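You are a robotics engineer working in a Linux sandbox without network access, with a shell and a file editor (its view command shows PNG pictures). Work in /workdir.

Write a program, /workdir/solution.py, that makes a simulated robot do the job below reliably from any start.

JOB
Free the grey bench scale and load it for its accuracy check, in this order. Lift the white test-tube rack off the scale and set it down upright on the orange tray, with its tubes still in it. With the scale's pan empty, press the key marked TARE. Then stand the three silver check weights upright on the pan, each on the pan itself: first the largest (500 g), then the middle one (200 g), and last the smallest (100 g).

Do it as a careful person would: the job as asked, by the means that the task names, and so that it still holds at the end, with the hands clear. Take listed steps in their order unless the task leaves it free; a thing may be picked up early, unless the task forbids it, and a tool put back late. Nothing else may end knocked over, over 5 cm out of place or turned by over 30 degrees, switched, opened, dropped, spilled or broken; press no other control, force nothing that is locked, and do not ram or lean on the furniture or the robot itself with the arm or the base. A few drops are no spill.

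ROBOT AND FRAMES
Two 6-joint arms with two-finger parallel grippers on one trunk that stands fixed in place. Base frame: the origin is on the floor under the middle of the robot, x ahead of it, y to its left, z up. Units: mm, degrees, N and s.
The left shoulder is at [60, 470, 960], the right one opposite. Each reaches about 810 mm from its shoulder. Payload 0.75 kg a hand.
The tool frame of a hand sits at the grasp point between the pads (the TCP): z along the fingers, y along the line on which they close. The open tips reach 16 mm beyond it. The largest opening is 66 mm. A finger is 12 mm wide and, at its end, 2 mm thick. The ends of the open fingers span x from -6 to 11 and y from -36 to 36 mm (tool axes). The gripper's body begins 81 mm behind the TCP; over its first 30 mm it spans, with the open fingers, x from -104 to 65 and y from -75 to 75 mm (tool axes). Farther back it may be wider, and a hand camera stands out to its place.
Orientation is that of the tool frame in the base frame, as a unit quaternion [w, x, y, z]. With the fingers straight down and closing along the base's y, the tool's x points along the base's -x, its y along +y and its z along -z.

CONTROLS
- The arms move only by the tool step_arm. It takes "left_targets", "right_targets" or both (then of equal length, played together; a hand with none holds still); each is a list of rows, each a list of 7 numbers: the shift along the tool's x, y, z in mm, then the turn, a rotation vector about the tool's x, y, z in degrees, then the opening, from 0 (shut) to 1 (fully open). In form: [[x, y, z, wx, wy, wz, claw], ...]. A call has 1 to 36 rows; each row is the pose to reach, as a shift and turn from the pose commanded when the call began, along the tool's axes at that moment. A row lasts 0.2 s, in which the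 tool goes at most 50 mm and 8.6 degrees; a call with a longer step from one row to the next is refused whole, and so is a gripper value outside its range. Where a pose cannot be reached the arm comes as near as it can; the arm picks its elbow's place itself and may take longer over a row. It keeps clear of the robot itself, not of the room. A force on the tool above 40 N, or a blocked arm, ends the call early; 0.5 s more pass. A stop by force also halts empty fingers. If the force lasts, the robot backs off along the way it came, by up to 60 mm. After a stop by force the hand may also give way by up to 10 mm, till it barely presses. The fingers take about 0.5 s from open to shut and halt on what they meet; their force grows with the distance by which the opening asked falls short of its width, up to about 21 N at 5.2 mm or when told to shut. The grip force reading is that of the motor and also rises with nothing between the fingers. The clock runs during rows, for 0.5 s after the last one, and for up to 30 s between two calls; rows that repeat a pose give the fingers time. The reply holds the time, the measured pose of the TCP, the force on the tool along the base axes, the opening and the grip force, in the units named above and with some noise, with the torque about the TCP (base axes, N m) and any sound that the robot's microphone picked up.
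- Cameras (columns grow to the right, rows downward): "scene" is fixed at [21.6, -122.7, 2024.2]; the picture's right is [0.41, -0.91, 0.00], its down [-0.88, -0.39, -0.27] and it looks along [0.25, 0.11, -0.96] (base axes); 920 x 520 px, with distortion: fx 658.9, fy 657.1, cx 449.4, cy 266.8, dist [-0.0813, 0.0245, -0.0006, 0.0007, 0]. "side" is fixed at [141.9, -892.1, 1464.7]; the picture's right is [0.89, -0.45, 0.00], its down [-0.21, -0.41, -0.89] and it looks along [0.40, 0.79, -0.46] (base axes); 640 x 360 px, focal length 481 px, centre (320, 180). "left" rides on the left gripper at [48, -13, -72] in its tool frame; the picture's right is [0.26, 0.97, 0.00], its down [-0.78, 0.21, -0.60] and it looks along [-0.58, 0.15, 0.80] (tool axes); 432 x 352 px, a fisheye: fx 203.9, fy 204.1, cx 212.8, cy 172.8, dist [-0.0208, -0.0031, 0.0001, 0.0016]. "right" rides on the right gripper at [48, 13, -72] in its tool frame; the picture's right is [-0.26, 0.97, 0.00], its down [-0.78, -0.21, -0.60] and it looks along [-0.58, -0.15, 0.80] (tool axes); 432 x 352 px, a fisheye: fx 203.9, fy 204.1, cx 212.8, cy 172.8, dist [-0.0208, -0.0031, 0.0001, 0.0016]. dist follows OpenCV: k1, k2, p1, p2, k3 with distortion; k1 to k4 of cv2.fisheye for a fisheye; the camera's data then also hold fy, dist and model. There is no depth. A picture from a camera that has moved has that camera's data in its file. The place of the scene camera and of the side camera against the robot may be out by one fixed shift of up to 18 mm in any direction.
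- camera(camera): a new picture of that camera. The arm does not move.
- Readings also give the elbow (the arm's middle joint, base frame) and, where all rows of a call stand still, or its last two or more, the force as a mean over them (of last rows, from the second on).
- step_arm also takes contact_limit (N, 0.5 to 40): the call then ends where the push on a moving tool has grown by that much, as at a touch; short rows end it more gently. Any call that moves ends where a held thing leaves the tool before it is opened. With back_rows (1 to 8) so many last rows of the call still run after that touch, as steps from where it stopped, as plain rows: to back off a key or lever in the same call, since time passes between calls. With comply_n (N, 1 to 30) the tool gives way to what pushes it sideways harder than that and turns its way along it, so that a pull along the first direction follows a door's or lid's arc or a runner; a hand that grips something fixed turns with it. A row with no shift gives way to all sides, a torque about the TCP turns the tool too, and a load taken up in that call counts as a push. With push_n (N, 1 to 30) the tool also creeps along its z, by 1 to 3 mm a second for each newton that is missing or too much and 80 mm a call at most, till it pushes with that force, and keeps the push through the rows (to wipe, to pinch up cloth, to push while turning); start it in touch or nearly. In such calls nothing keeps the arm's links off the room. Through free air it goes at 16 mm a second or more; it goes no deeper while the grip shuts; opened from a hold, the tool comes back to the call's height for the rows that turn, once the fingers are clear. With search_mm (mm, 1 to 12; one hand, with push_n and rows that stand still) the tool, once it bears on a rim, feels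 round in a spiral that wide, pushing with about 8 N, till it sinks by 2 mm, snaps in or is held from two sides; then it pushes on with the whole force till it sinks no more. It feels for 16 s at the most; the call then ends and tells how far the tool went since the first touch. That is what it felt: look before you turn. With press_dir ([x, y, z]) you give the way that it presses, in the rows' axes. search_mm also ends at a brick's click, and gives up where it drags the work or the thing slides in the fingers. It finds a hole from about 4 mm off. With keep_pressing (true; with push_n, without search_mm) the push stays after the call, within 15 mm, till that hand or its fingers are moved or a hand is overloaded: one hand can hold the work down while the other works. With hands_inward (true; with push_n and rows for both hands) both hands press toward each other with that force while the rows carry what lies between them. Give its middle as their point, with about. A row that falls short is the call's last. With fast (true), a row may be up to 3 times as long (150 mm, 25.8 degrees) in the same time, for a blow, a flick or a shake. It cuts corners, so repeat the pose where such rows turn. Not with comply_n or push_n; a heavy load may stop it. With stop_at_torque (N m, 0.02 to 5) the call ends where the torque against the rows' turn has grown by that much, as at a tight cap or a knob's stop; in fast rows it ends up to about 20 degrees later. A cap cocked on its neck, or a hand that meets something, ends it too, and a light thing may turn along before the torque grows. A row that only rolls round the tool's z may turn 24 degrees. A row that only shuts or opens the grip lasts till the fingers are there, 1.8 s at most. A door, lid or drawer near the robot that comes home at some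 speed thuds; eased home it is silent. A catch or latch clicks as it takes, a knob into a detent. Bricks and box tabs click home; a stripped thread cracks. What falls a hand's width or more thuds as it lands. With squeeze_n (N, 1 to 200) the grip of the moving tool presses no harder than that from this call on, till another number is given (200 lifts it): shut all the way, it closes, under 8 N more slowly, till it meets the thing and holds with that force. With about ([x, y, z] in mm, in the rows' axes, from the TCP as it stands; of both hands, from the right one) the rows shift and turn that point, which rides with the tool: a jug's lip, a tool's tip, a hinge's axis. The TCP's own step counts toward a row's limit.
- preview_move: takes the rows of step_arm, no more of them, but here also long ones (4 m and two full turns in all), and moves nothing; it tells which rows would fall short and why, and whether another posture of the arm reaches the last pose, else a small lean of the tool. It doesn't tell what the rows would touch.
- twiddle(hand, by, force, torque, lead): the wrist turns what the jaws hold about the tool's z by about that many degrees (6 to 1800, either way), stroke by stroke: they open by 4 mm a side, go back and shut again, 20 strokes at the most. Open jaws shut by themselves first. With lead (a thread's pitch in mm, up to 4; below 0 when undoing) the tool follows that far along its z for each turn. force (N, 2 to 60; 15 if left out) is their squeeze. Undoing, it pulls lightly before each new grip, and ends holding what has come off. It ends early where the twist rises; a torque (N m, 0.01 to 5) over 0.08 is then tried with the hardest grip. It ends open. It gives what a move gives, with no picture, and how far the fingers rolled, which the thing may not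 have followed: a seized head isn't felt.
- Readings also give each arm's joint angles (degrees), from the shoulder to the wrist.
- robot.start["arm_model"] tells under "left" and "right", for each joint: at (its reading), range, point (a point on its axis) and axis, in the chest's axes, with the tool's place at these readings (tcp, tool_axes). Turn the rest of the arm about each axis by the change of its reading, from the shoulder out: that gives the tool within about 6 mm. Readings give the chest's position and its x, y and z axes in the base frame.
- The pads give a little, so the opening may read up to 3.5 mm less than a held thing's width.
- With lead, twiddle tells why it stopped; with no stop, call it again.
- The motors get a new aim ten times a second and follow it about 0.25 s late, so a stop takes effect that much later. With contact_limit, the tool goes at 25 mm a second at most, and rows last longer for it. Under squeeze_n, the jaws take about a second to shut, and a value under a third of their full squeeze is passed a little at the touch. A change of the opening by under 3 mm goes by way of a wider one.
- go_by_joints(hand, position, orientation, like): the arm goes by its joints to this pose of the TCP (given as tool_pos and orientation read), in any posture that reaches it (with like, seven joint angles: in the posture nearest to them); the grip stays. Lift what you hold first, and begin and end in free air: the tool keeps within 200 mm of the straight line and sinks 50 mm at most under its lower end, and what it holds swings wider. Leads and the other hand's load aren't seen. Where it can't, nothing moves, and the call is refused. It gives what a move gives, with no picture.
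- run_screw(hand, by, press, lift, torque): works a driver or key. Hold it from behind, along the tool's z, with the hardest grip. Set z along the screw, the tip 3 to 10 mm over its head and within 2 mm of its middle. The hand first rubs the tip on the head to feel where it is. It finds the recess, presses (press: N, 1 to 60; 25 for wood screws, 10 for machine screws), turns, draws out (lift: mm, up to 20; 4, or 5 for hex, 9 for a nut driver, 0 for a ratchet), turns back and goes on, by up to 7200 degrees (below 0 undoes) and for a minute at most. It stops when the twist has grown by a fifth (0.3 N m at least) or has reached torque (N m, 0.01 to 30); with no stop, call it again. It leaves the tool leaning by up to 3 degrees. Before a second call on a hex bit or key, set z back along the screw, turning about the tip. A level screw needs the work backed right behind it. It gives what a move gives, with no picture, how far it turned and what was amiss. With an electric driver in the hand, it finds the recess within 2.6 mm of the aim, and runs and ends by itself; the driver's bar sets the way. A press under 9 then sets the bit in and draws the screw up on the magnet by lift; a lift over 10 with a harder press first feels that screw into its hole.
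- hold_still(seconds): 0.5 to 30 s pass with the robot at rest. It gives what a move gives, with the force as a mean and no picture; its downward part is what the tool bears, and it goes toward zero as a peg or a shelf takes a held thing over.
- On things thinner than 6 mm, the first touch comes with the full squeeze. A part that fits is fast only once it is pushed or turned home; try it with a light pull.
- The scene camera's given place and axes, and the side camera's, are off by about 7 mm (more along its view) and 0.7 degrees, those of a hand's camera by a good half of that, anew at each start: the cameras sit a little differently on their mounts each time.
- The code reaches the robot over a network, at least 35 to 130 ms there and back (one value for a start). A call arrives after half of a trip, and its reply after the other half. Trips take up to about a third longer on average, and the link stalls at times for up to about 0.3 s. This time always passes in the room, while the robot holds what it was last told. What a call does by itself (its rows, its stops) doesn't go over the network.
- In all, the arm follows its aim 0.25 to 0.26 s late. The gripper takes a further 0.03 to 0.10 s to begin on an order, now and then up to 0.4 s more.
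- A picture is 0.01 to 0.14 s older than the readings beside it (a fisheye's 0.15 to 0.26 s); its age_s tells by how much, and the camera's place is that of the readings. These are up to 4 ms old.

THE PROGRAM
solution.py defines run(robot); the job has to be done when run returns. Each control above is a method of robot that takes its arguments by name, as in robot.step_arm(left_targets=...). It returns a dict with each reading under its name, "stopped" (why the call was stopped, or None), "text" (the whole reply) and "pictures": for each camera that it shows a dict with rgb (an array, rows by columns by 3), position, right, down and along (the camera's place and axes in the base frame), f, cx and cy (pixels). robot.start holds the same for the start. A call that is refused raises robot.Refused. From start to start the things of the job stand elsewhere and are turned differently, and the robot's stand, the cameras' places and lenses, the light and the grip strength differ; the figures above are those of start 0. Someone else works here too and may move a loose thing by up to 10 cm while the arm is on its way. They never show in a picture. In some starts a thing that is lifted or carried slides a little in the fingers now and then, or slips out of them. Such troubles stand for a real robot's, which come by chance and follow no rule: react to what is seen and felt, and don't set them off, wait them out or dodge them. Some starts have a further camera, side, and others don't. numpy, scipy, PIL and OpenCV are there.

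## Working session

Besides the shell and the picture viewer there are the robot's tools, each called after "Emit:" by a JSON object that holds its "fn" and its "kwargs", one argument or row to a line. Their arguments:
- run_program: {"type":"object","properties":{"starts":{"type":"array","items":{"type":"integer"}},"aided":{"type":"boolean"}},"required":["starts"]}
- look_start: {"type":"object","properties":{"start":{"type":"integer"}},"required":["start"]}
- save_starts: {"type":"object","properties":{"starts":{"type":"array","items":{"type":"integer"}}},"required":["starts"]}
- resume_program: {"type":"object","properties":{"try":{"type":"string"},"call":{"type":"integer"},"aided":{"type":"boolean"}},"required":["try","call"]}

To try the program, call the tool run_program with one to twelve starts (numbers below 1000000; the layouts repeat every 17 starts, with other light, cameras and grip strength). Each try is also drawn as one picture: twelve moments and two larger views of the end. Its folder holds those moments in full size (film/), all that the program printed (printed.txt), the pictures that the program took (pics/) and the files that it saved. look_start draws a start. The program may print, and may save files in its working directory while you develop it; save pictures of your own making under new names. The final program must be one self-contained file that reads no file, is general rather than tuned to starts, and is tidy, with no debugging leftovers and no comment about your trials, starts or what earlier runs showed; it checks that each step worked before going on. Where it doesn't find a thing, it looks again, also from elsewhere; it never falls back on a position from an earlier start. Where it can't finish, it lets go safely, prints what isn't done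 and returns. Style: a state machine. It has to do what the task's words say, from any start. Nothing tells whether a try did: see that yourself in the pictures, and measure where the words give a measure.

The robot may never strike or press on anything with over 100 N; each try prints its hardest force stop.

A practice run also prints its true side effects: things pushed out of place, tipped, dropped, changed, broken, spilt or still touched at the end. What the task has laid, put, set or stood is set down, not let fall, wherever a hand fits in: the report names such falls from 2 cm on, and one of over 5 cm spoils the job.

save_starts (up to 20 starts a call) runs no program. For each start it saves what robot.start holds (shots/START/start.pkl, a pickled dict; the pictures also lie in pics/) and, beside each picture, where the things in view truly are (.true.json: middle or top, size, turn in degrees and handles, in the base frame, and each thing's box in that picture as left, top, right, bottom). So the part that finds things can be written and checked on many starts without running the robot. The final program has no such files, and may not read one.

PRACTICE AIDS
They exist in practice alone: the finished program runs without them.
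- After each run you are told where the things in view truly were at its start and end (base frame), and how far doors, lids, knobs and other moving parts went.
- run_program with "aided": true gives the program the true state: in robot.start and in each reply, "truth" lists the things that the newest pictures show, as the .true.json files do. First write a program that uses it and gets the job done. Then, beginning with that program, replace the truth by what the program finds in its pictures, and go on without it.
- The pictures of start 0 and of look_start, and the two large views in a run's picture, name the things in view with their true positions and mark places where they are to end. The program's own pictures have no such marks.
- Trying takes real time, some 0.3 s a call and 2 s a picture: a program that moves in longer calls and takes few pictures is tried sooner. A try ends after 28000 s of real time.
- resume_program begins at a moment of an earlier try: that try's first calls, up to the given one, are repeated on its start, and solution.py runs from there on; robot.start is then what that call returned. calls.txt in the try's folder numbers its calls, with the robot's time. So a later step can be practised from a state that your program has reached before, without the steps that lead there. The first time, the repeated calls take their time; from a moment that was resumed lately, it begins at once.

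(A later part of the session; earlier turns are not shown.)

```bash
cd /workdir; wc dev/parts/*; cat solution.py; cat dev/mk.sh; ls runs | tail -20
```

```text
  249  1261 10194 dev/parts/a_base.py
   57   423  3073 dev/parts/b_fingers.py
  140   975  7366 dev/parts/c_rack.py
   51   381  2614 dev/parts/d_arm.py
  166   887  7817 dev/parts/e_hand.py
  114   810  6061 dev/parts/m_plan.py
   66   378  3084 dev/parts/n_room.py
  160  1125  8560 dev/parts/o_find.py
  146  1025  7594 dev/parts/p_moves.py
  436  2329 20490 dev/parts/r_job.py
 1585  9594 76853 total
import sys
sys.path.insert(0, "/workdir/dev")
from wrap import run
cat /workdir/dev/parts/*.py > /workdir/dev/main.py
003_start12
005_start2
005_start5
006_start5
007_start5
008_start13
008_start15
008_start16
008_start5
009_start15
009_start5
010_start15
011_start0
011_start1
011_start10
011_start13
011_start4
011_start9
012_start0
012_start10
```

```bash
cd /workdir; cat dev/parts/r_job.py
```

```text
# ---------------------------------------------------------------- the job

DOWNWARD = np.array([0.0, 0.0, -1.0])
PINCHED_WIDTH = 42.5
WHOLE_BENCH = (400, 1150)  # half the length and width of the area in which things are sought
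EXACT = [3, 3, 1.5, 0.6, 0.6, 0.8]  # spreads of poses that the hands learn from
ONLY_LEVEL = [500, 500, 1.5, 0.6, 0.6, 100]
MAX_TROUBLES = 14


class Job:
    """The state machine. Each state is a method that gives the next one, or raises Trouble."""

    def __init__(self, robot):
        self.link = Link(robot)
        self.hands = [Hand(self.link, name) for name in ("left", "right")]
        self.room = Room()
        self.scene_error = None  # how far the scene camera's stated height is out
        self.misses = []  # weights that a hand did not find where they had seemed to be
        self.pinch = None  # the grip on the rack while it is held
        self.goal = None  # where the load is to go
        self.tared = False
        self.troubles = 0

    def run(self):
        state = self.survey
        while state:
            try:
                state = state()
            except Trouble as trouble:
                print(f"{state.__name__}: {trouble}")
                self.troubles += 1
                state = self.recover if self.troubles < MAX_TROUBLES else self.give_up

    def left_to_do(self):
        """The steps that are not done, in their order."""
        steps = {"rack": self.room.rack_on_tray(), "tare": self.tared, **{size: self.room.on_pan(size) for size in WEIGHTS}}
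        return [step for step, done in steps.items() if not done]

    # -- moving about

    @property
    def holder(self):
        return next((hand for hand in self.hands if hand.load), None)

    def other(self, hand):
        return self.hands[hand is self.hands[0]]

    def go(self, hand, goal, speed=200, without=()):
        """Moves a hand to a stance, round the things and the other hand."""
        solids = self.room.solids((*without, hand.load and hand.load.name))
        solids += [block_planes(self.other(hand).tool, *block) for block in (*HAND_BLOCKS, FINGER_BLOCK)]
        hand.follow(route(hand, goal, solids, self.room.front), speed)

    def park(self, hand):
        """Takes an empty hand out to its own side."""
        rest = from_polar(hand, np.array([280, 85 * np.sign(hand.base[1]), 1170, 0, 15.0]))
        if not hand.load and gap(hand.tool, rest)[0] > 60:
            self.go(hand, rest)
            hand.grip(FULL_OPENING)

    def travel(self, hand, goal, speed=200, without=()):
        self.park(self.other(hand))
        self.go(hand, goal, speed, without)

    def look_at(self, hands, place, distance, heading=0, zoom=1):
        """Brings one of some hands to see a place; gives the hand and its view."""
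        hand, tool = plan_look(hands, self.room, place, distance, heading)
        hand.grip(FULL_OPENING)
        self.travel(hand, tool)
        return hand, hand.look(zoom)

    def let_go(self, hand, way_out):
        """Opens the fingers and draws them off by a shift."""
        hand.load = None
        hand.grip(hand.opening)
        hand.move(shift(*way_out) @ hand.tool, 50)

    def back_off(self, hand):
        """Frees a hand whose fingers are set for work, by drawing it back along them."""
        if hand.claw < 1:
            with contextlib.suppress(Trouble):
                self.let_go(hand, -45 * hand.tool[:3, 2])

    # -- looking over the bench

    def scene_view(self):
        view = View(self.link.picture("scene"), zoom=2)
        if self.scene_error is None:
            tray = locate_tray(view, shift(500, 0, TRAY_RIM), WHOLE_BENCH, [20, 20, 20, 0.01, 0.01, 5])
            self.scene_error = None if tray is None else tray[2, 3] - TRAY_RIM
        view.pose = shift(0, 0, -(self.scene_error or 0)) @ view.pose
        return view

    def views(self, last_seen):
        """Pictures of the bench: from the scene camera, and then from the hands, first of the given places."""
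        yield self.scene_view()
        yield self.scene_view()
        x, y = (480, 0) if self.room.pan is None else self.room.pan[:2, 3]
        sweep = [(x + ahead, y + aside, BENCH + 30) for aside in (-290, 290, -480, 520) for ahead in (-90, 100)]
        for place in [*last_seen, (x, y, PAN_TOP), *sweep]:
            try:
                view = self.look_at(self.hands, place, 260, zoom=2)[1]
            except Trouble:
                continue
            yield view

    def see_scale(self, view):
        """Notes the scale and the bench's edge, which stay where they are; tells whether they are known."""
        room = self.room
        if room.pan is None:
            pan = locate_scale(view, shift(450, 0, PAN_TOP + KEY[2, 3]), WHOLE_BENCH, LEVEL)
            room.pan = None if pan is None else level(*pan[:2, 3], PAN_TOP, yaw_of(pan))
        if room.pan is not None and room.front is None:
            room.front = locate_front(view, room.pan)
        return room.front is not None

    def see_tray(self, view):
        tray = locate_tray(view, shift(500, 0, TRAY_RIM), WHOLE_BENCH, LEVEL)
        if tray is not None:
            self.room.tray = levelled(tray)
        return tray is not None

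    def see_rack(self, view):
        """Notes the rack on the pan, or lower down. A place known from near by is kept if this view agrees with it."""
        room = self.room
        if room.rack is not None:
            rack = sight_rack(view, [levelled(room.rack)], (150, 150))
            if rack is not None and gap(rack, room.rack)[0] < 28 and gap(rack, room.rack)[1] < 6:
                return True
        decks = PAN_TOP + RACK_HEIGHT, TRAY_FLOOR + RACK_HEIGHT
        rack = sight_rack(view, [shift(room.pan[0, 3], room.pan[1, 3], z) for z in decks], (300, 750))
        if rack is not None:
            room.rack = rack
        return rack is not None

    def see_weights(self, view, sizes):
        """Notes those of some weights that a view shows, and gives their names."""
        room = self.room
        near = lattice(np.arange(-14, 15, 2), np.arange(-14, 15, 2), [0]).reshape(-1, 3)
        found = sight_weights(view, {size: moved(room.weights[size], near) for size in sizes if room.on_pan(size)}, [])
        feet = lattice(room.front + np.arange(0, BENCH_DEPTH, 2.5), room.pan[1, 3] + np.arange(-620, 620, 2.5), [BENCH]).reshape(-1, 3)
        for frame, block in ((room.pan, SCALE_BLOCK), (room.tray, ((*-TRAY_HALF, 0), (*TRAY_HALF, 0)))):
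            local = apply(inverse(frame), feet)[:, :2]
            feet = feet[((local < np.add(block[0][:2], -8)) | (local > np.add(block[1][:2], 8))).any(1)]
        view.hide(block_points(*SCALE_BLOCK), room.pan, 0)
        view.hide(block_points(*TUBES_BLOCK), room.rack, 0)
        for size, place in room.weights.items():
            if size in found or size not in sizes:
                view.hide(block_points(*weight_block(size)), place, 0)
        found |= sight_weights(view, {size: moved(np.eye(4), feet) for size in sizes if not room.on_pan(size)}, self.misses)
        room.weights.update(found)
        return set(found)

    # -- the states

    def survey(self):
        """Finds, with the hands out of the way, what is done and what the next step needs."""
        for hand in self.hands:
            self.park(hand)
        room, seen = self.room, set()
        sizes = [size for size in WEIGHTS if room.on_pan(size)] + [step for step in self.left_to_do()[:1] if step in WEIGHTS]
        needed = {"scale", "tray", "rack", *sizes}
        for view in self.views(room.weights[size][:3, 3] for size in sizes if size in room.weights and size not in seen):
            for name, see in (("scale", self.see_scale), ("tray", self.see_tray), ("rack", self.see_rack)):
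                if name not in seen and (name != "rack" or "scale" in seen) and see(view):
                    seen.add(name)
            if seen >= {"scale", "tray", "rack"}:
                seen |= self.see_weights(view, [size for size in WEIGHTS if size not in seen])
            if seen >= needed:
                return self.choose
        for size in set(WEIGHTS) - seen:
            room.weights.pop(size, None)
        raise Trouble("not found: " + ", ".join(sorted(needed - seen)))

    def choose(self):
        steps = self.left_to_do()
        if not steps:
            return self.finish
        if steps[0] in WEIGHTS:
            return self.take_weight if steps[0] in self.room.weights else self.survey
        return self.take_rack if steps[0] == "rack" else self.press_tare

    def sight_scale(self, hand, view):
        """The pose of the TARE key in a hand's view, from which the hand also learns its errors."""
        key = self.room.pan @ KEY
        pan = locate_scale(view, key, (100, 100), [10, 10, 10, 4, 4, 4])
        if pan is None:
            raise Trouble(f"the {hand.name} hand does not see the scale's keys")
        return hand.learn("key" if "scale" in hand.sightings else "scale", pan @ KEY, key, [2, 2, 1.5, 0.6, 1, 0.5])

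    def calibrate(self, hand):
        """Has a hand look at the scale's panel, and so learn where it truly is."""
        middle = apply(self.room.pan @ KEY, [25, 72, 0])
        self.sight_scale(*self.look_at([hand], middle, 210, (0, 40, -40)[self.troubles % 3]))

    def sight_tray(self, hand):
        """Has a hand look at the tray, to learn its errors at that end of the bench, provided that the tray stays put."""
        known = self.room.tray
        _, view = self.look_at([hand], known[:3, 3], 280, (0, 40, -40)[self.troubles % 3])
        tray = locate_tray(view, known, TRAY_HALF + 70, [10, 10, 10, 4, 4, 4])
        self.park(hand)
        if tray is None or not self.see_tray(self.scene_view()) or gap(self.room.tray, known)[0] > 5:
            raise Trouble("the tray is no longer where it was")
        hand.learn("tray", tray, known, EXACT)

    def view_rack(self, hand):
        """A hand's view, less what the other hand hides of it."""
        view, other = hand.look(), self.other(hand)
        if other.load:
            for block in (*HAND_BLOCKS, FINGER_BLOCK):
                view.hide(block_points(*block), other.tool, 5)
        return view

    def pinch_rack(self, hand, grip, refuge):
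        """Guides a hand by its pictures down onto one end of the rack, and shuts it."""
        room, tool, known = self.room, pinch(*grip), self.room.rack
        hand.grip(PINCH_OPENING)
        self.travel(hand, vantage(hand, shift(0, 0, 90) @ known @ tool @ shift(20, 0, 0)))
        for height, lean, rise in ((62, 6, 18), (25, 3, 9)):
            rack = locate_rack(self.view_rack(hand), room.rack, lean, rise)
            if rack is None or gap(rack, room.rack)[0] > 35 or gap(rack, room.rack)[1] > 9:
                raise Trouble("the rack is no longer where it was")
            room.rack = hand.learn(f"rack {height}", rack, known, EXACT if gap(rack, known)[0] < 10 else ONLY_LEVEL)
            hand.settle(room.rack @ shift(0, 0, height) @ tool, 1.5, 40)
        for height in (6, -4, -PINCH_DEPTH):
            rack = track_rack(self.view_rack(hand), room.rack, hand.tool)
            if rack is None or gap(rack, room.rack)[0] > 12:
                raise Trouble("the rack was lost from sight")
            room.rack = rack
            (hand.settle if height > -PINCH_DEPTH else hand.move)(rack @ shift(0, 0, height) @ tool, speed=35)
        hand.grip(0, 4)
        if abs(hand.width - PINCHED_WIDTH) > 4:
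            raise Trouble(f"the fingers shut to {hand.width:.0f} mm, which is not the rack's end")
        hand.load, self.pinch = Load("rack", RACK_BLOCK, inverse(hand.tool) @ room.rack, refuge), grip

    def check_rack(self, hand):
        """Sees how the rack lies in the hand now; gives the view."""
        view = hand.look()
        rack = track_rack(view, hand.tool @ hand.load.held, hand.tool)
        if rack is None or hand.width < PINCHED_WIDTH - 8:
            raise Trouble("the rack is not seen in the hand")
        hand.load.held, self.room.rack = inverse(hand.tool) @ rack, rack
        return view

    def take_rack(self):
        legs = plan_rack(self.hands, self.room)
        hand, grip, _ = legs[0]
        if "tray" not in legs[-1][0].sightings:
            self.sight_tray(legs[-1][0])
            return self.take_rack
        if "scale" not in hand.sightings:
            self.calibrate(hand)
            return self.take_rack
        self.pinch_rack(hand, grip, self.room.rack)
        hand.settle(shift(0, 0, 22) @ hand.tool, 2, 40)
        return self.carry_rack

    def carry_rack(self):
        """Takes the rack to the tray, or to where the other hand can take it over."""
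        hand = self.holder
        self.check_rack(hand)
        legs = plan_rack(self.hands, self.room, (hand, self.pinch))
        direct = len(legs) == 1
        tool = shift(0, 0, 45 * direct) @ legs[0][2] @ inverse(hand.load.held)
        self.travel(hand, tool, 100, () if direct else ("pan",))
        hand.settle(tool, 2)
        self.goal = legs[-1]
        return self.set_rack if direct else self.pass_rack

    def pass_rack(self):
        giver = self.holder
        self.check_rack(giver)
        self.pinch_rack(*self.goal)
        self.let_go(giver, (0, 0, 35))
        giver.move(vantage(giver, shift(0, 0, 45) @ giver.tool))
        self.park(giver)
        return self.carry_rack

    def set_rack(self):
        """Centres the rack over the tray by the hand's pictures, and lowers it till the tray bears it."""
        hand, room = self.holder, self.room
        bed = inverse(room.tray) @ self.goal[2]
        for height in (40, 18, 7):
            view = self.check_rack(hand)
            view.hide(block_points(*RACK_BLOCK), room.rack)
            tray = track_tray(view, room.tray, [6, 6, 2, 0.5, 0.5, 0.7])
            if tray is not None:
                room.tray = level(*tray[:2, 3], TRAY_RIM, yaw_of(tray))
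            elif height > 20:
                return self.find_tray
            hand.settle(shift(0, 0, height) @ room.tray @ bed @ inverse(hand.load.held), 1.5, 40)
        if not hand.feel(DOWNWARD, 24):
            raise Trouble("the tray was not felt under the rack")
        room.rack = hand.tool @ hand.load.held
        self.let_go(hand, (0, 0, 35))
        hand.move(vantage(hand, shift(0, 0, 50) @ hand.tool))
        room.rack = locate_rack(hand.look(), room.rack, 4.5, 12)
        return self.survey

    def find_tray(self):
        """Holds the rack aside, for the scene camera to see where the tray is now."""
        hand = self.holder
        radius, bearing, _, heading, lean = polar(hand, hand.tool)
        aside = bearing - 55 * np.sign(hand.base[1])
        self.travel(hand, from_polar(hand, np.array([radius, aside, PAN_TOP + RACK_HEIGHT + 30, heading, lean])), 100)
        self.see_tray(self.scene_view())
        self.troubles += 1
        return self.carry_rack if self.troubles < MAX_TROUBLES else self.give_up

    def press_tare(self):
        """Presses the key with shut fingers, till it clicks."""
        if any(place[2, 3] > PAN_TOP - 20 for place in self.room.weights.values()):
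            raise Trouble("the pan is not empty")
        hand, touch = plan_key(self.hands, self.room)
        if not hand.sightings:
            self.calibrate(hand)
        self.travel(hand, standing_off(self.room.pan @ KEY @ touch))
        key = self.sight_scale(hand, hand.look())
        hand.grip(0)
        hand.settle(key @ shift(0, 0, 25) @ touch, 2)
        self.link.sounds = ""
        hand.settle(key @ shift(0, 0, 7) @ touch)
        for _ in range(7):
            if "click" not in self.link.sounds:
                hand.move(shift(*-3 * key[:3, 2]) @ hand.tool, 20)
        self.tared = "click" in self.link.sounds
        hand.move(standing_off(key @ touch))
        if not self.tared:
            raise Trouble("the TARE key did not click")
        return self.survey

    def reserved(self, size):
        sizes = list(WEIGHTS)
        return reserve(self.hands, self.room, sizes[sizes.index(size) + 1:])

    def take_weight(self):
        """Guides a hand by its pictures round the body of the next weight, and lifts it a little."""
        room, size = self.room, self.left_to_do()[0]
        diameter, known = WEIGHTS[size][0], room.weights[size]
        hand, tool, _ = plan_weight(self.hands, room, size, self.reserved(size))
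        if not hand.sightings:
            self.calibrate(hand)
            return self.take_weight
        grip = inverse(known) @ tool
        hand.grip(diameter + PLAY)
        self.travel(hand, standing_off(tool))
        for reach, back in ((27, 35), (9, 0)):
            weight = locate_weight(hand.look(), size, room.weights[size], reach, 0.27)
            if weight is None:
                self.misses.append((size, known))
                raise Trouble(f"the {size} weight is not where it was seen")
            far_off = np.linalg.norm((weight - known)[:2, 3]) > 14
            if back and not far_off:
                weight = hand.learn(size, weight, known, [3, 3, 2, 2.5, 2.5, 500])
            room.weights[size] = pose(known[:3, :3], weight[:3, 3])
            if back and far_off:
                return self.take_weight
            hand.settle(room.weights[size] @ grip @ shift(0, 0, -back), 1 + back / 35)
        hand.grip(0, 4)
        if not -4 < hand.width - diameter < 2:
            self.misses.append((size, known))
            raise Trouble(f"the fingers shut to {hand.width:.0f} mm, which is not the {size} weight")
        held = inverse(hand.tool) @ room.weights[size]
        held[1, 3] = 0
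        hand.load = Load(size, weight_block(size), held, room.weights[size])
        hand.move(shift(0, 0, 15) @ hand.tool, 40)
        return self.carry_weight

    def check_weight(self, hand):
        if hand.width < WEIGHTS[hand.load.name][0] - 4.5:
            raise Trouble(f"the {hand.load.name} weight has slipped")

    def carry_weight(self):
        hand = self.holder
        size = hand.load.name
        self.check_weight(hand)
        cost, self.goal = plan_spot(hand, self.room, size, inverse(hand.load.held), self.reserved(size))
        if cost > 1000:
            raise Trouble(f"there is no room on the pan for the {size} weight")
        self.travel(hand, shift(0, 0, 28) @ self.goal, 110)
        return self.set_weight

    def set_weight(self):
        """Lowers the weight till the pan bears it."""
        hand, room = self.holder, self.room
        size = hand.load.name
        hand.settle(shift(0, 0, 20) @ self.goal, 2)
        self.check_weight(hand)
        hand.move(shift(0, 0, 10) @ self.goal, 30)
        if not hand.feel(DOWNWARD, 27):
            raise Trouble(f"the pan was not felt under the {size} weight")
        room.weights[size] = shift(*(hand.tool @ hand.load.held)[:2, 3], PAN_TOP)
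        self.let_go(hand, -35 * hand.tool[:3, 2])
        hand.move(standing_off(self.goal))
        return self.survey

    def recover(self):
        """After a trouble: frees the empty hands, and goes on with what is still held."""
        for hand in self.hands:
            if hand.load and hand.width < 7:
                if hand.load.name == "rack":
                    self.room.rack = None
                self.room.weights.pop(hand.load.name, None)
                hand.load = None
            if not hand.load:
                self.back_off(hand)
        if self.holder is None:
            return self.survey
        self.park(self.other(self.holder))
        return self.carry_rack if self.holder.load.name == "rack" else self.carry_weight

    def give_up(self):
        """Puts down what is held, and takes the hands away."""
        for hand in self.hands:
            if hand.load:
                with contextlib.suppress(Trouble):
                    self.go(hand, shift(0, 0, 20) @ hand.load.refuge @ inverse(hand.load.held), 80)
                with contextlib.suppress(Trouble):
                    hand.feel(DOWNWARD, 240)
            self.back_off(hand)
            with contextlib.suppress(Trouble):
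                self.park(hand)
        return self.finish

    def finish(self):
        words = {"rack": "standing the rack on the tray", "tare": "pressing TARE",
                 **{size: f"standing the {size} weight on the pan" for size in WEIGHTS}}
        steps = self.left_to_do()
        print("Not done: " + ", ".join(words[step] for step in steps) if steps else "The scale is tared and loaded.")


def run(robot):
    Job(robot).run()
```

```bash
cd /workdir; cat dev/parts/a_base.py dev/parts/b_fingers.py dev/parts/c_rack.py dev/parts/d_arm.py
```

```text
"""Free the bench scale, tare it and load it with its three check weights."""
import contextlib
import itertools
from dataclasses import dataclass

import cv2
import numpy as np
from scipy import ndimage
from scipy.optimize import least_squares
from scipy.spatial.transform import Rotation

# ---------------------------------------------------------------- geometry
# Poses are 4 x 4 matrices; lengths are in mm and angles in degrees.


def pose(rotation=None, position=(0, 0, 0)):
    t = np.eye(4)
    if rotation is not None:
        t[:3, :3] = rotation
    t[:3, 3] = position
    return t


def shift(x, y, z):
    return pose(None, (x, y, z))


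def turn(x, y, z):
    """The turn given by a rotation vector."""
    return pose(Rotation.from_rotvec([x, y, z], degrees=True).as_matrix())


def level(x, y, z, yaw):
    return shift(x, y, z) @ turn(0, 0, yaw)


def inverse(t):
    return pose(t[:3, :3].T, -t[:3, :3].T @ t[:3, 3])


def apply(t, points):
    return np.asarray(points, float) @ t[:3, :3].T + t[:3, 3]


def carried(frames, points):
    """The points as each of an array of poses carries them."""
    flat = points.reshape(-1, 3) @ np.swapaxes(frames[..., :3, :3], -1, -2) + frames[..., None, :3, 3]
    return flat.reshape(frames.shape[:-2] + points.shape)


def moved(frames, shifts):
    """Copies of poses, shifted along the base axes."""
    return frames + np.einsum("...i,ij,k->...jk", shifts, np.eye(3, 4), [0, 0, 0, 1])


def twist(t):
    """A pose as shift and rotation vector."""
    return np.r_[t[:3, 3], Rotation.from_matrix(t[:3, :3]).as_rotvec(degrees=True)]


def untwist(v):
    return shift(*v[:3]) @ turn(*v[3:])


def gap(a, b):
    """Distance and angle between two poses."""
    v = twist(inverse(a) @ b)
    return np.linalg.norm(v[:3]), np.linalg.norm(v[3:])


def yaw_of(t):
    return np.degrees(np.arctan2(t[1, 0], t[0, 0]))


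def levelled(t):
    return level(*t[:3, 3], yaw_of(t))


def tilt_of(t):
    return np.degrees(np.arccos(np.clip(t[2, 2], -1, 1)))


def wrap(angle, period=360):
    return (angle + period / 2) % period - period / 2


def unit(v):
    return v / (np.linalg.norm(v, axis=-1, keepdims=True) + 1e-9)


def lattice(*axes):
    """All combinations of the given coordinates, as an array of points."""
    return np.stack(np.meshgrid(*axes, indexing="ij"), -1).astype(float)


# ---------------------------------------------------------------- pictures


class View:
    """A picture with its lens and the pose of its camera."""

    def __init__(self, picture, camera_pose=None, zoom=1):
        self.fisheye = picture.get("model") == "fisheye"
        self.rgb = cv2.resize(picture["rgb"], None, fx=zoom, fy=zoom, interpolation=cv2.INTER_CUBIC).astype(np.float32)
        self.grey = self.rgb.mean(2)
        self.focal = zoom * np.array([picture["f"], picture.get("fy", picture["f"])])
        self.centre = zoom * np.array([picture["cx"], picture["cy"]]) + (zoom - 1) / 2
        self.dist = np.array(picture.get("dist", [0.0] * 5), float)
        axes = np.array([picture["right"], picture["down"], picture["along"]]).T
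        stated = pose(Rotation.from_matrix(axes).as_matrix(), picture["position"])
        self.pose = stated if camera_pose is None else camera_pose
        self.clear = np.ones(self.grey.shape, np.float32)
        if self.fisheye:
            rows, cols = np.indices(self.grey.shape)
            self.clear[np.hypot(cols - self.centre[0], rows - self.centre[1]) > self.focal[0]] = 0

    def lens(self, points):
        """Pixels of points given in the camera's own frame."""
        xy, z, k = points[..., :2], points[..., 2:], self.dist
        if self.fisheye:
            r = np.linalg.norm(xy, axis=-1, keepdims=True) + 1e-9
            a = np.minimum(np.arctan2(r, z), 1.5)
            s = a * a
            xy = xy / r * a * (1 + s * (k[0] + s * (k[1] + s * (k[2] + s * k[3]))))
        else:
            xy = np.clip(xy / np.maximum(z, 1e-3), -1.6, 1.6)
            s = (xy * xy).sum(-1, keepdims=True)
            cross = 2 * xy.prod(-1, keepdims=True)
            xy = (xy * (1 + s * (k[0] + s * (k[1] + s * k[4])))
                  + cross * k[[2, 3]] + (s + 2 * xy * xy) * k[[3, 2]])
        return xy * self.focal + self.centre

    def pixels(self, points, frame=None):
        """Pixels of points given in the base frame, or in the frame of a thing."""
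        to_camera = inverse(self.pose) if frame is None else inverse(self.pose) @ frame
        return self.lens(apply(to_camera, points))

    def sample(self, image, pixels):
        """Values of an image at pixels; zero outside it."""
        flat = pixels.reshape(-1, 2).astype(np.float32)
        padded = np.resize(flat, (len(flat) // 1024 + 1, 1024, 2))
        values = cv2.remap(image, padded, None, cv2.INTER_LINEAR)
        return values.reshape(-1, *image.shape[2:])[:len(flat)].reshape(pixels.shape[:-1] + image.shape[2:])

    def hide(self, points, frame=None, margin=2):
        """Marks what lies behind a convex thing as out of view."""
        hull = cv2.convexHull(self.pixels(points, frame).reshape(-1, 2).round().astype(np.int32))
        cv2.fillConvexPoly(self.clear, hull, 0)
        cv2.polylines(self.clear, [hull], True, 0, 2 * margin + 1)

    def shows(self, pixels):
        return self.sample(self.clear, pixels) > 0.99


LEVEL = [10, 10, 0.1, 0.01, 0.01, 3]  # the spread of a pose whose height is known and which stands level


def fit_pose(residuals, start, sigma):
    """The pose near start with the least residuals; sigma holds the spread of its six parts."""
    sigma = np.array(sigma, float)

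    def cost(v):
        return np.r_[residuals(start @ untwist(v * sigma)), v]

    return start @ untwist(least_squares(cost, np.zeros(6), loss="soft_l1", max_nfev=15).x * sigma)


def normals(view, frame, points, tangents):
    """Unit normals, in the picture, of lines that pass through points."""
    along = unit(view.pixels(points + tangents, frame) - view.pixels(points, frame))
    return along[..., ::-1] * [1, -1]


class Edges:
    """The edges in an image, for matching an outline: an array of line pieces, each given by its two ends.

    Where the edges are signed, the brighter side lies to the left of each piece."""

    def __init__(self, view, image, faint, signed=True):
        self.view, self.power = view, 1 if signed else 2
        dx, dy = (ndimage.gaussian_filter(image, 0.7, order=order) / faint for order in ((0, 1), (1, 0)))
        steep = np.hypot(dx, dy) + 1e-6
        sharp = np.maximum(steep - 0.9 * cv2.GaussianBlur(steep, (0, 0), 2.5), 0)  # soft shadows drop out
        field = ((dx + 1j * dy) / steep) ** self.power * sharp / (sharp + 1)
        self.field = cv2.GaussianBlur(np.dstack([field.real, field.imag]).astype(np.float32), (0, 0), 0.7)

    def project(self, pieces):
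        """Middles, unit normals and lengths of line pieces in the picture."""
        ends = self.view.pixels(pieces)
        along = ends[..., 1, :] - ends[..., 0, :]
        return ends.mean(-2), unit(along)[..., ::-1] * [1, -1], np.linalg.norm(along, axis=-1)

    def response(self, pixels, normal):
        wanted = (normal @ [1, 1j]) ** self.power
        field = self.view.sample(self.field, pixels)
        return field[..., 0] * wanted.real + field[..., 1] * wanted.imag

    def match(self, pieces):
        """How well outlines agree with the edges, up to 1, and the share of each that is in view."""
        pixels, normal, length = self.project(pieces)
        seen = length * self.view.shows(pixels)
        return (self.response(pixels, normal) * seen).sum(-1) / (seen.sum(-1) + 5), seen.sum(-1) / length.sum(-1)

    def refine(self, outline, start, sigma, reaches):
        """The pose near start in which an outline, given as a function of the pose, lies best on the edges."""
        frame = start
        for reach in reaches:
            pieces = apply(inverse(frame), outline(frame))
            pixels, normal, length = self.project(apply(frame, pieces))
            offsets = np.linspace(-1, 1, 33)[:, None]
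            tries = pixels + reach * offsets[..., None] * normal
            response = self.response(tries, normal)
            best = (response * (1 - 0.25 * offsets ** 2)).argmax(0), np.arange(len(pixels))
            weight = 3 * np.maximum(response[best], 0) * self.view.shows(tries).all(0) * np.sqrt(np.minimum(length / 6, 1))
            frame = fit_pose(lambda t: ((self.project(apply(t, pieces))[0] - tries[best]) * normal).sum(1) * weight,
                             start, sigma)
        return frame


def polygon(corners, step):
    """The outline through corners and back to the first, in pieces no longer than step."""
    corners = np.array(corners, float)
    points = np.concatenate([np.linspace(a, b, int(np.ceil(np.linalg.norm(b - a) / step)), endpoint=False)
                             for a, b in zip(corners, np.roll(corners, -1, 0))])
    return np.stack([points, np.roll(points, -1, 0)], 1)


def rectangle(x0, x1, y0, y1, z, step):
    """The outline of a bright rectangle."""
    return polygon([(x0, y0, z), (x1, y0, z), (x1, y1, z), (x0, y1, z)], step)


def flattened(view, image, plane, half, step):
    """An image as it lies on a plane: its values, which of them are in view, and their places on the plane."""
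    places = lattice(*[np.arange(-h, h + 0.1, step) for h in half], [0])[:, :, 0]
    pixels = view.pixels(places, plane)
    return view.sample(image, pixels), view.shows(pixels), places


def best_stamp(flat, places, stamp, yaws):
    """The score and pose on the plane at which a pattern, given as a function of x and y, best fits a flat image."""
    step = places[1, 0, 0] - places[0, 0, 0]
    patch = lattice(*[np.arange(-int(200 / step), int(200 / step) + 1) * step] * 2, [0])[:, :, 0]
    found = []
    for yaw in yaws:
        kernel = stamp(*np.abs(apply(turn(0, 0, -yaw), patch)[..., :2]).transpose(2, 0, 1)).astype(np.float32)
        scores = cv2.filter2D(flat.astype(np.float32), -1, kernel / np.abs(kernel).sum(), borderType=cv2.BORDER_CONSTANT)
        found.append((scores.max(), level(*places.reshape(-1, 3)[scores.argmax()], yaw)))
    return max(found, key=lambda f: f[0])


# ---------------------------------------------------------------- the fingers in a hand's picture

FULL_OPENING = 66.0
TIP = np.array([3.9, 0.0, 15.5])  # between the finger ends, in the tool frame


def finger_section(behind, opening):
    """Corners of the finger on the +y side, so far behind its end: inner back, inner front, outer front, outer back."""
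    back, front = -0.75 - 0.347 * behind, 8.66 + 0.208 * behind
    inner, outer = opening / 2 + 0.091 * behind, opening / 2 + 1.5 + 0.411 * behind
    z = TIP[2] - behind
    return np.array([[back, inner, z], [front, inner, z], [front, outer, z], [back, outer, z]])


def mask_fingers(view, tool, opening):
    """Marks what the fingers hide as out of view."""
    sections = np.array([finger_section(behind, opening) for behind in (0, 15, 30, 42, 55, 70, 85)])
    sections[4:, 1:3, 0] += 9  # the knuckle
    for side, k in itertools.product((1, -1), range(len(sections) - 1)):
        view.hide(sections[k:k + 2] * [1, side, 1], tool)


def finger_outline(opening):
    """Points on the outline of both fingers as the hand's camera sees it, and the lines' directions."""
    root, end, far = (finger_section(behind, opening) for behind in (0, 2, 40))
    edges = [(end[0], far[0], 10), (end[2], far[2] * 0.7 + end[2] * 0.3, 8),
             (root[0] + [2, 0, 0], root[1] - [3, 0, 0], 5)]
    points = np.concatenate([np.linspace(a, b, n) for a, b, n in edges])
    tangents = np.concatenate([np.tile(unit(b - a), (n, 1)) for a, b, n in edges])
    return np.r_[points, points * [1, -1, 1]], np.r_[tangents, tangents * [1, -1, 1]]


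def calibrate_mount(picture, stated, opening):
    """The camera's pose in the tool frame, found from the fingers' outline, and the share of it that was seen."""
    view = View(picture, stated)
    root = ndimage.gaussian_filter(np.sqrt(view.grey), 0.7)
    points, tangents = finger_outline(opening)
    cores = np.c_[np.full(len(points), 2.5), np.sign(points[:, 1]) * (opening / 2 + 5), np.full(len(points), -8)]
    normal = normals(view, np.eye(4), points, tangents)
    normal *= np.sign(((view.pixels(points) - view.pixels(cores)) * normal).sum(1))[:, None]

    def edge(pixels):
        rise = view.sample(root, pixels + 0.8 * normal) - view.sample(root, pixels - 0.8 * normal)
        return rise * (view.sample(root, pixels - 2.5 * normal) < 11)

    steps = lattice(*[np.arange(-12, 12.1)] * 3).reshape(-1, 3)
    scores = np.clip(edge(view.pixels(points + steps[:, None])), -1, 2).mean(1) - 0.0005 * (steps ** 2).sum(1)
    tool = shift(*steps[scores.argmax()])
    for reach in (3, 2):
        tries = view.pixels(points, tool) + np.arange(-reach, reach + 0.1, 0.2)[:, None, None] * normal
        rise = edge(tries)
        found, weight = tries[rise.argmax(0), np.arange(len(points))], np.clip(rise.max(0) / 2, 0, 1) ** 2
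        tool = fit_pose(lambda t: ((view.pixels(points, t) - found) * normal).sum(1) * weight / 0.3,
                        tool, [4, 4, 4, 0.2, 0.2, 0.2])
    return inverse(tool) @ stated, np.mean(edge(view.pixels(points, tool)) > 1)


# ---------------------------------------------------------------- the rack
# Its frame lies in the middle of the top deck, with y along its length.

RACK_PITCH = np.array([20.8, 19.83])
RACK_CELLS = np.array([6, 12])
RACK_HALF = RACK_PITCH * RACK_CELLS / 2
RACK_HEIGHT = 70.0


def deck_bars(margin=0):
    """Middles and directions of the bar pieces between the crossings of the top deck."""
    middles, tangents = [], []
    for axis in (0, 1):
        lines = [np.arange(-n / 2 - margin, n / 2 + margin + 0.1) for n in RACK_CELLS]
        lines[axis] = lines[axis][:-1] + 0.5
        xy = lattice(*lines).reshape(-1, 2) * RACK_PITCH
        middles.append(np.c_[xy, np.zeros(len(xy))])
        tangents.append(np.tile(np.eye(3)[axis], (len(xy), 1)))
    return np.concatenate(middles), np.concatenate(tangents)


def find_bars(view, rack, middles, tangents, reach):
    """Looks across each bar piece for a bright line: gives its place, its contrast and if it is in view."""
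    across = np.cross(tangents, [0, 0, 1])
    offsets = np.arange(-reach - 4, reach + 4.1, 0.25)
    points = (middles[:, None, None] + across[:, None, None] * offsets[:, None, None]
              + tangents[:, None, None] * np.linspace(-6, 6, 7)[:, None])
    pixels = view.pixels(points, rack)
    profile = ndimage.gaussian_filter1d(view.sample(view.grey, pixels).mean(2), 2, axis=1)
    ridge = profile[:, 16:-16] - np.maximum(profile[:, 2:-30], profile[:, 30:-2])
    best = ridge.argmax(1)
    contrast = ridge.max(1) * (best > 0) * (best < ridge.shape[1] - 1)
    width = np.abs(((pixels[:, -1, 3] - pixels[:, 0, 3]) * normals(view, rack, middles, tangents)).sum(1))
    seen = view.shows(pixels[:, 12:-12:4]).all((1, 2)) & (width / np.ptp(offsets) > 0.3)
    return middles + across * offsets[16 + best, None], contrast, seen


def align_deck(view, start, sigma, reaches):
    """Refines a pose of the rack on the bars of its top deck."""
    rack, (middles, tangents) = start, deck_bars()
    for reach in reaches:
        found, contrast, seen = find_bars(view, rack, middles, tangents, reach)
        weight = np.clip(contrast / 20, 0, 1) * seen / 0.4
        pixels, normal = view.pixels(found, rack), normals(view, rack, found, tangents)
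        rack = fit_pose(lambda t: ((view.pixels(middles, t) - pixels) * normal).sum(1) * weight, start, sigma)
    return rack


def deck_ridges(view, rack, half):
    """Points of bright lines in the plane of the top deck: those along y, and those along x."""
    plane = lattice(np.arange(-half[0], half[0]), np.arange(-half[1], half[1]), [0])[:, :, 0]
    pixels = view.pixels(plane, rack)
    flat = view.sample(view.grey, pixels)
    seen = ndimage.minimum_filter(view.shows(pixels), 9, mode="constant")
    for axis in (0, 1):
        smooth = ndimage.gaussian_filter(flat, np.roll([0.7, 2.5], axis))
        ridge = (smooth - np.maximum(np.roll(smooth, 4, axis), np.roll(smooth, -4, axis))) * seen
        crest = (ridge == ndimage.maximum_filter1d(ridge, 7, axis)) & (ridge > 5)
        crest &= np.indices(crest.shape)[1 - axis] % 4 == 0
        yield plane[crest], np.minimum(ridge[crest], 30)


def lock_on_grid(view, rack, lean, rise):
    """Poses near a guess in which the bright lines repeat best with the pitch of the deck."""
    eye = apply(inverse(rack), view.pose[:3, 3])
    leans = np.linspace(-lean, lean, 2 * int(lean / 1.5) + 1)
    turns = Rotation.from_rotvec(lattice(leans, leans, leans).reshape(-1, 3), degrees=True).as_matrix()
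    heights = eye[2] + np.arange(-rise, rise + 1, 3.0)
    waves = []
    for axis, (points, weight) in enumerate(deck_ridges(view, rack, RACK_HALF + 25)):
        rays = np.einsum("tij,pj->tip", turns, points - eye)
        slope = (-2 * np.pi / RACK_PITCH[axis] * rays[:, axis] / rays[:, 2]).astype(np.float32)
        waves.append(np.stack([np.cos(slope * np.float32(h)) @ weight + 1j * (np.sin(slope * np.float32(h)) @ weight)
                               for h in heights], 1))
    power = (np.abs(waves[0]) * np.abs(waves[1])).reshape(*[len(leans)] * 3, -1)
    peaks = np.flatnonzero(power == ndimage.maximum_filter(power, 3))
    for peak in peaks[np.argsort(-power.flat[peaks])[:3]]:
        t, h = divmod(peak, len(heights))
        xy = np.array([-np.angle(wave[t, h]) for wave in waves]) / (2 * np.pi) * RACK_PITCH
        xy += np.round((eye[:2] - xy) / RACK_PITCH) * RACK_PITCH
        yield rack @ shift(*eye) @ pose(turns[t].T) @ shift(*-xy, -heights[h])


def count_cells(view, rack, reach):
    """Moves a pose by whole cells till its outline is the deck's; gives its score and the pose."""
    middles, tangents = deck_bars(reach + 1)
    _, contrast, seen = find_bars(view, rack, middles, tangents, 1.5)
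    evidence = (np.clip(contrast / 16, 0, 1) - 0.4) * seen
    steps = lattice(*[np.arange(-reach, reach + 1)] * 2).reshape(-1, 2) * RACK_PITCH
    scores = (np.abs(middles[None, :, :2] - steps[:, None]) < RACK_HALF + 1).all(2) @ evidence
    return scores.max(), rack @ shift(*steps[scores.argmax()], 0)


def deck_evidence(view, rack):
    """The share of the deck's bars in view that show where a pose has them."""
    _, contrast, seen = find_bars(view, rack, *deck_bars(), 1.2)
    return (np.clip(contrast / 12, 0, 1) * seen).sum() / (seen.sum() + 3)


def deck_candidates(view, guess, lean, rise):
    return [align_deck(view, rack, [10, 10, 10, 3, 3, 3], [4, 2.5]) for rack in lock_on_grid(view, guess, lean, rise)]


def locate_rack(view, guess, lean, rise):
    """The pose of the rack in a hand's picture, some degrees and cells off a guess, or None."""
    found = [count_cells(view, rack, 6) for rack in deck_candidates(view, guess, lean, rise)]
    score, rack = max(found, key=lambda f: f[0])
    return align_deck(view, rack, [10, 10, 10, 3, 3, 3], [3, 2]) if score > 15 else None


def track_rack(view, guess, tool):
    """The pose of the rack whose end at the tool is within half a cell of a guess, or None."""
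    end = (inverse(guess) @ tool)[:3, 3] * [1, 1, 0]
    found = [align_deck(view, guess, [3, 3, 3, 1, 1, 1], [5, 3, 2])]
    for rack in deck_candidates(view, guess, 7.5, 12):
        cells = np.round((apply(inverse(rack) @ guess, end) - end)[:2] / RACK_PITCH)
        found.append(rack @ shift(*cells * RACK_PITCH, 0))
    evidence = np.array([deck_evidence(view, rack) for rack in found])
    evidence[0] += 0.1
    return found[evidence.argmax()] if evidence.max() > 0.58 else None


def rack_stamp(x, y):
    on_bar = np.maximum(np.cos(2 * np.pi * x / RACK_PITCH[0]), np.cos(2 * np.pi * y / RACK_PITCH[1])) > 0.8
    outside = np.maximum(x - RACK_HALF[0], y - RACK_HALF[1])
    return np.select([outside < 2, outside < 24], [on_bar - 0.4, -0.1 * on_bar])


def sight_rack(view, planes, half):
    """The pose of a rack seen from afar, with its deck on one of some level planes, or None."""
    lines = np.clip(cv2.morphologyEx(view.grey, cv2.MORPH_TOPHAT, np.ones((7, 7))), 0, 40)
    found = []
    for plane in planes:
        flat, seen, places = flattened(view, lines, plane, half, 2.5)
        score, place = best_stamp(flat * seen, places, rack_stamp, np.arange(-90, 90, 2))
        found.append((score, plane @ place))
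    score, rack = count_cells(view, align_deck(view, max(found, key=lambda f: f[0])[1], LEVEL, [3, 2]), 2)
    return levelled(align_deck(view, rack, LEVEL, [2])) if score > 25 else None


# ---------------------------------------------------------------- the arms
# Joints: waist, shoulder, elbow, forearm roll, wrist pitch, hand roll, all counted as on the right arm.

UPPER_ARM = np.array([60.0, 0.0, 300.0])
FOREARM = 300.0
HAND_LENGTH = 200.0
JOINT_RANGE = np.array([[-175, 175], [-104, 70], [2, 178], [-175, 175], [-105, 126], [-175, 175]])
JOINT_FRICTION = np.array([0.2, 0.9, 0.55, 0.15, 0.25, 0.2])  # how far a moving joint trails its command
JOINT_SAG = np.array([0.0, 1.0, 0.3, 0.0, 0.0, 0.0])


def about(axis, angles):
    """Rotation matrices about a coordinate axis, for an array of angles."""
    c, s = np.cos(np.radians(angles)), np.sin(np.radians(angles))
    i, j = (axis + 1) % 3, (axis + 2) % 3
    r = np.zeros(np.shape(angles) + (3, 3))
    r[..., axis, axis], r[..., i, i], r[..., j, j], r[..., j, i], r[..., i, j] = 1, c, c, s, -s
    return r


def forward(shoulder, q):
    """Tool poses, elbows and wrists for an array of joint angles."""
    upper = about(2, q[..., 0]) @ about(1, q[..., 1])
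    fore = upper @ about(1, q[..., 2])
    elbow = shoulder + upper @ UPPER_ARM
    wrist = elbow + FOREARM * fore[..., 2]
    tool = np.tile(np.eye(4), q.shape[:-1] + (1, 1))
    tool[..., :3, :3] = fore @ about(2, q[..., 3]) @ about(1, q[..., 4]) @ about(2, q[..., 5])
    tool[..., :3, 3] = wrist + HAND_LENGTH * tool[..., :3, 2]
    return tool, elbow, wrist


def backward(shoulder, tool):
    """Joint angles, with the elbow up and the wrist bent forward, for an array of tool poses; NaN out of reach."""
    wrist = tool[..., :3, 3] - HAND_LENGTH * tool[..., :3, 2] - shoulder
    out, span, upper = np.hypot(wrist[..., 0], wrist[..., 1]), np.linalg.norm(wrist, axis=-1), np.linalg.norm(UPPER_ARM)
    slope = np.arctan2(out, wrist[..., 2])
    with np.errstate(invalid="ignore"):
        lift = slope - np.arccos((upper ** 2 + span ** 2 - FOREARM ** 2) / (2 * upper * span))
        drop = slope + np.arccos((FOREARM ** 2 + span ** 2 - upper ** 2) / (2 * FOREARM * span))
    waist, lift = np.arctan2(wrist[..., 1], wrist[..., 0]), lift - np.arctan2(UPPER_ARM[0], UPPER_ARM[2])
    m = np.swapaxes(about(2, np.degrees(waist)) @ about(1, np.degrees(drop)), -1, -2) @ tool[..., :3, :3]
    return np.degrees(np.stack([waist, lift, drop - lift, np.arctan2(m[..., 1, 2], m[..., 0, 2]),
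                                np.arccos(np.clip(m[..., 2, 2], -1, 1)), np.arctan2(m[..., 2, 1], -m[..., 2, 0])], -1))


def reading_pose(reply, name):
    w, x, y, z = reply[name + "_orientation"]
    return pose(Rotation.from_quat([x, y, z, w]).as_matrix(), reply[name + "_tool_pos"])
```

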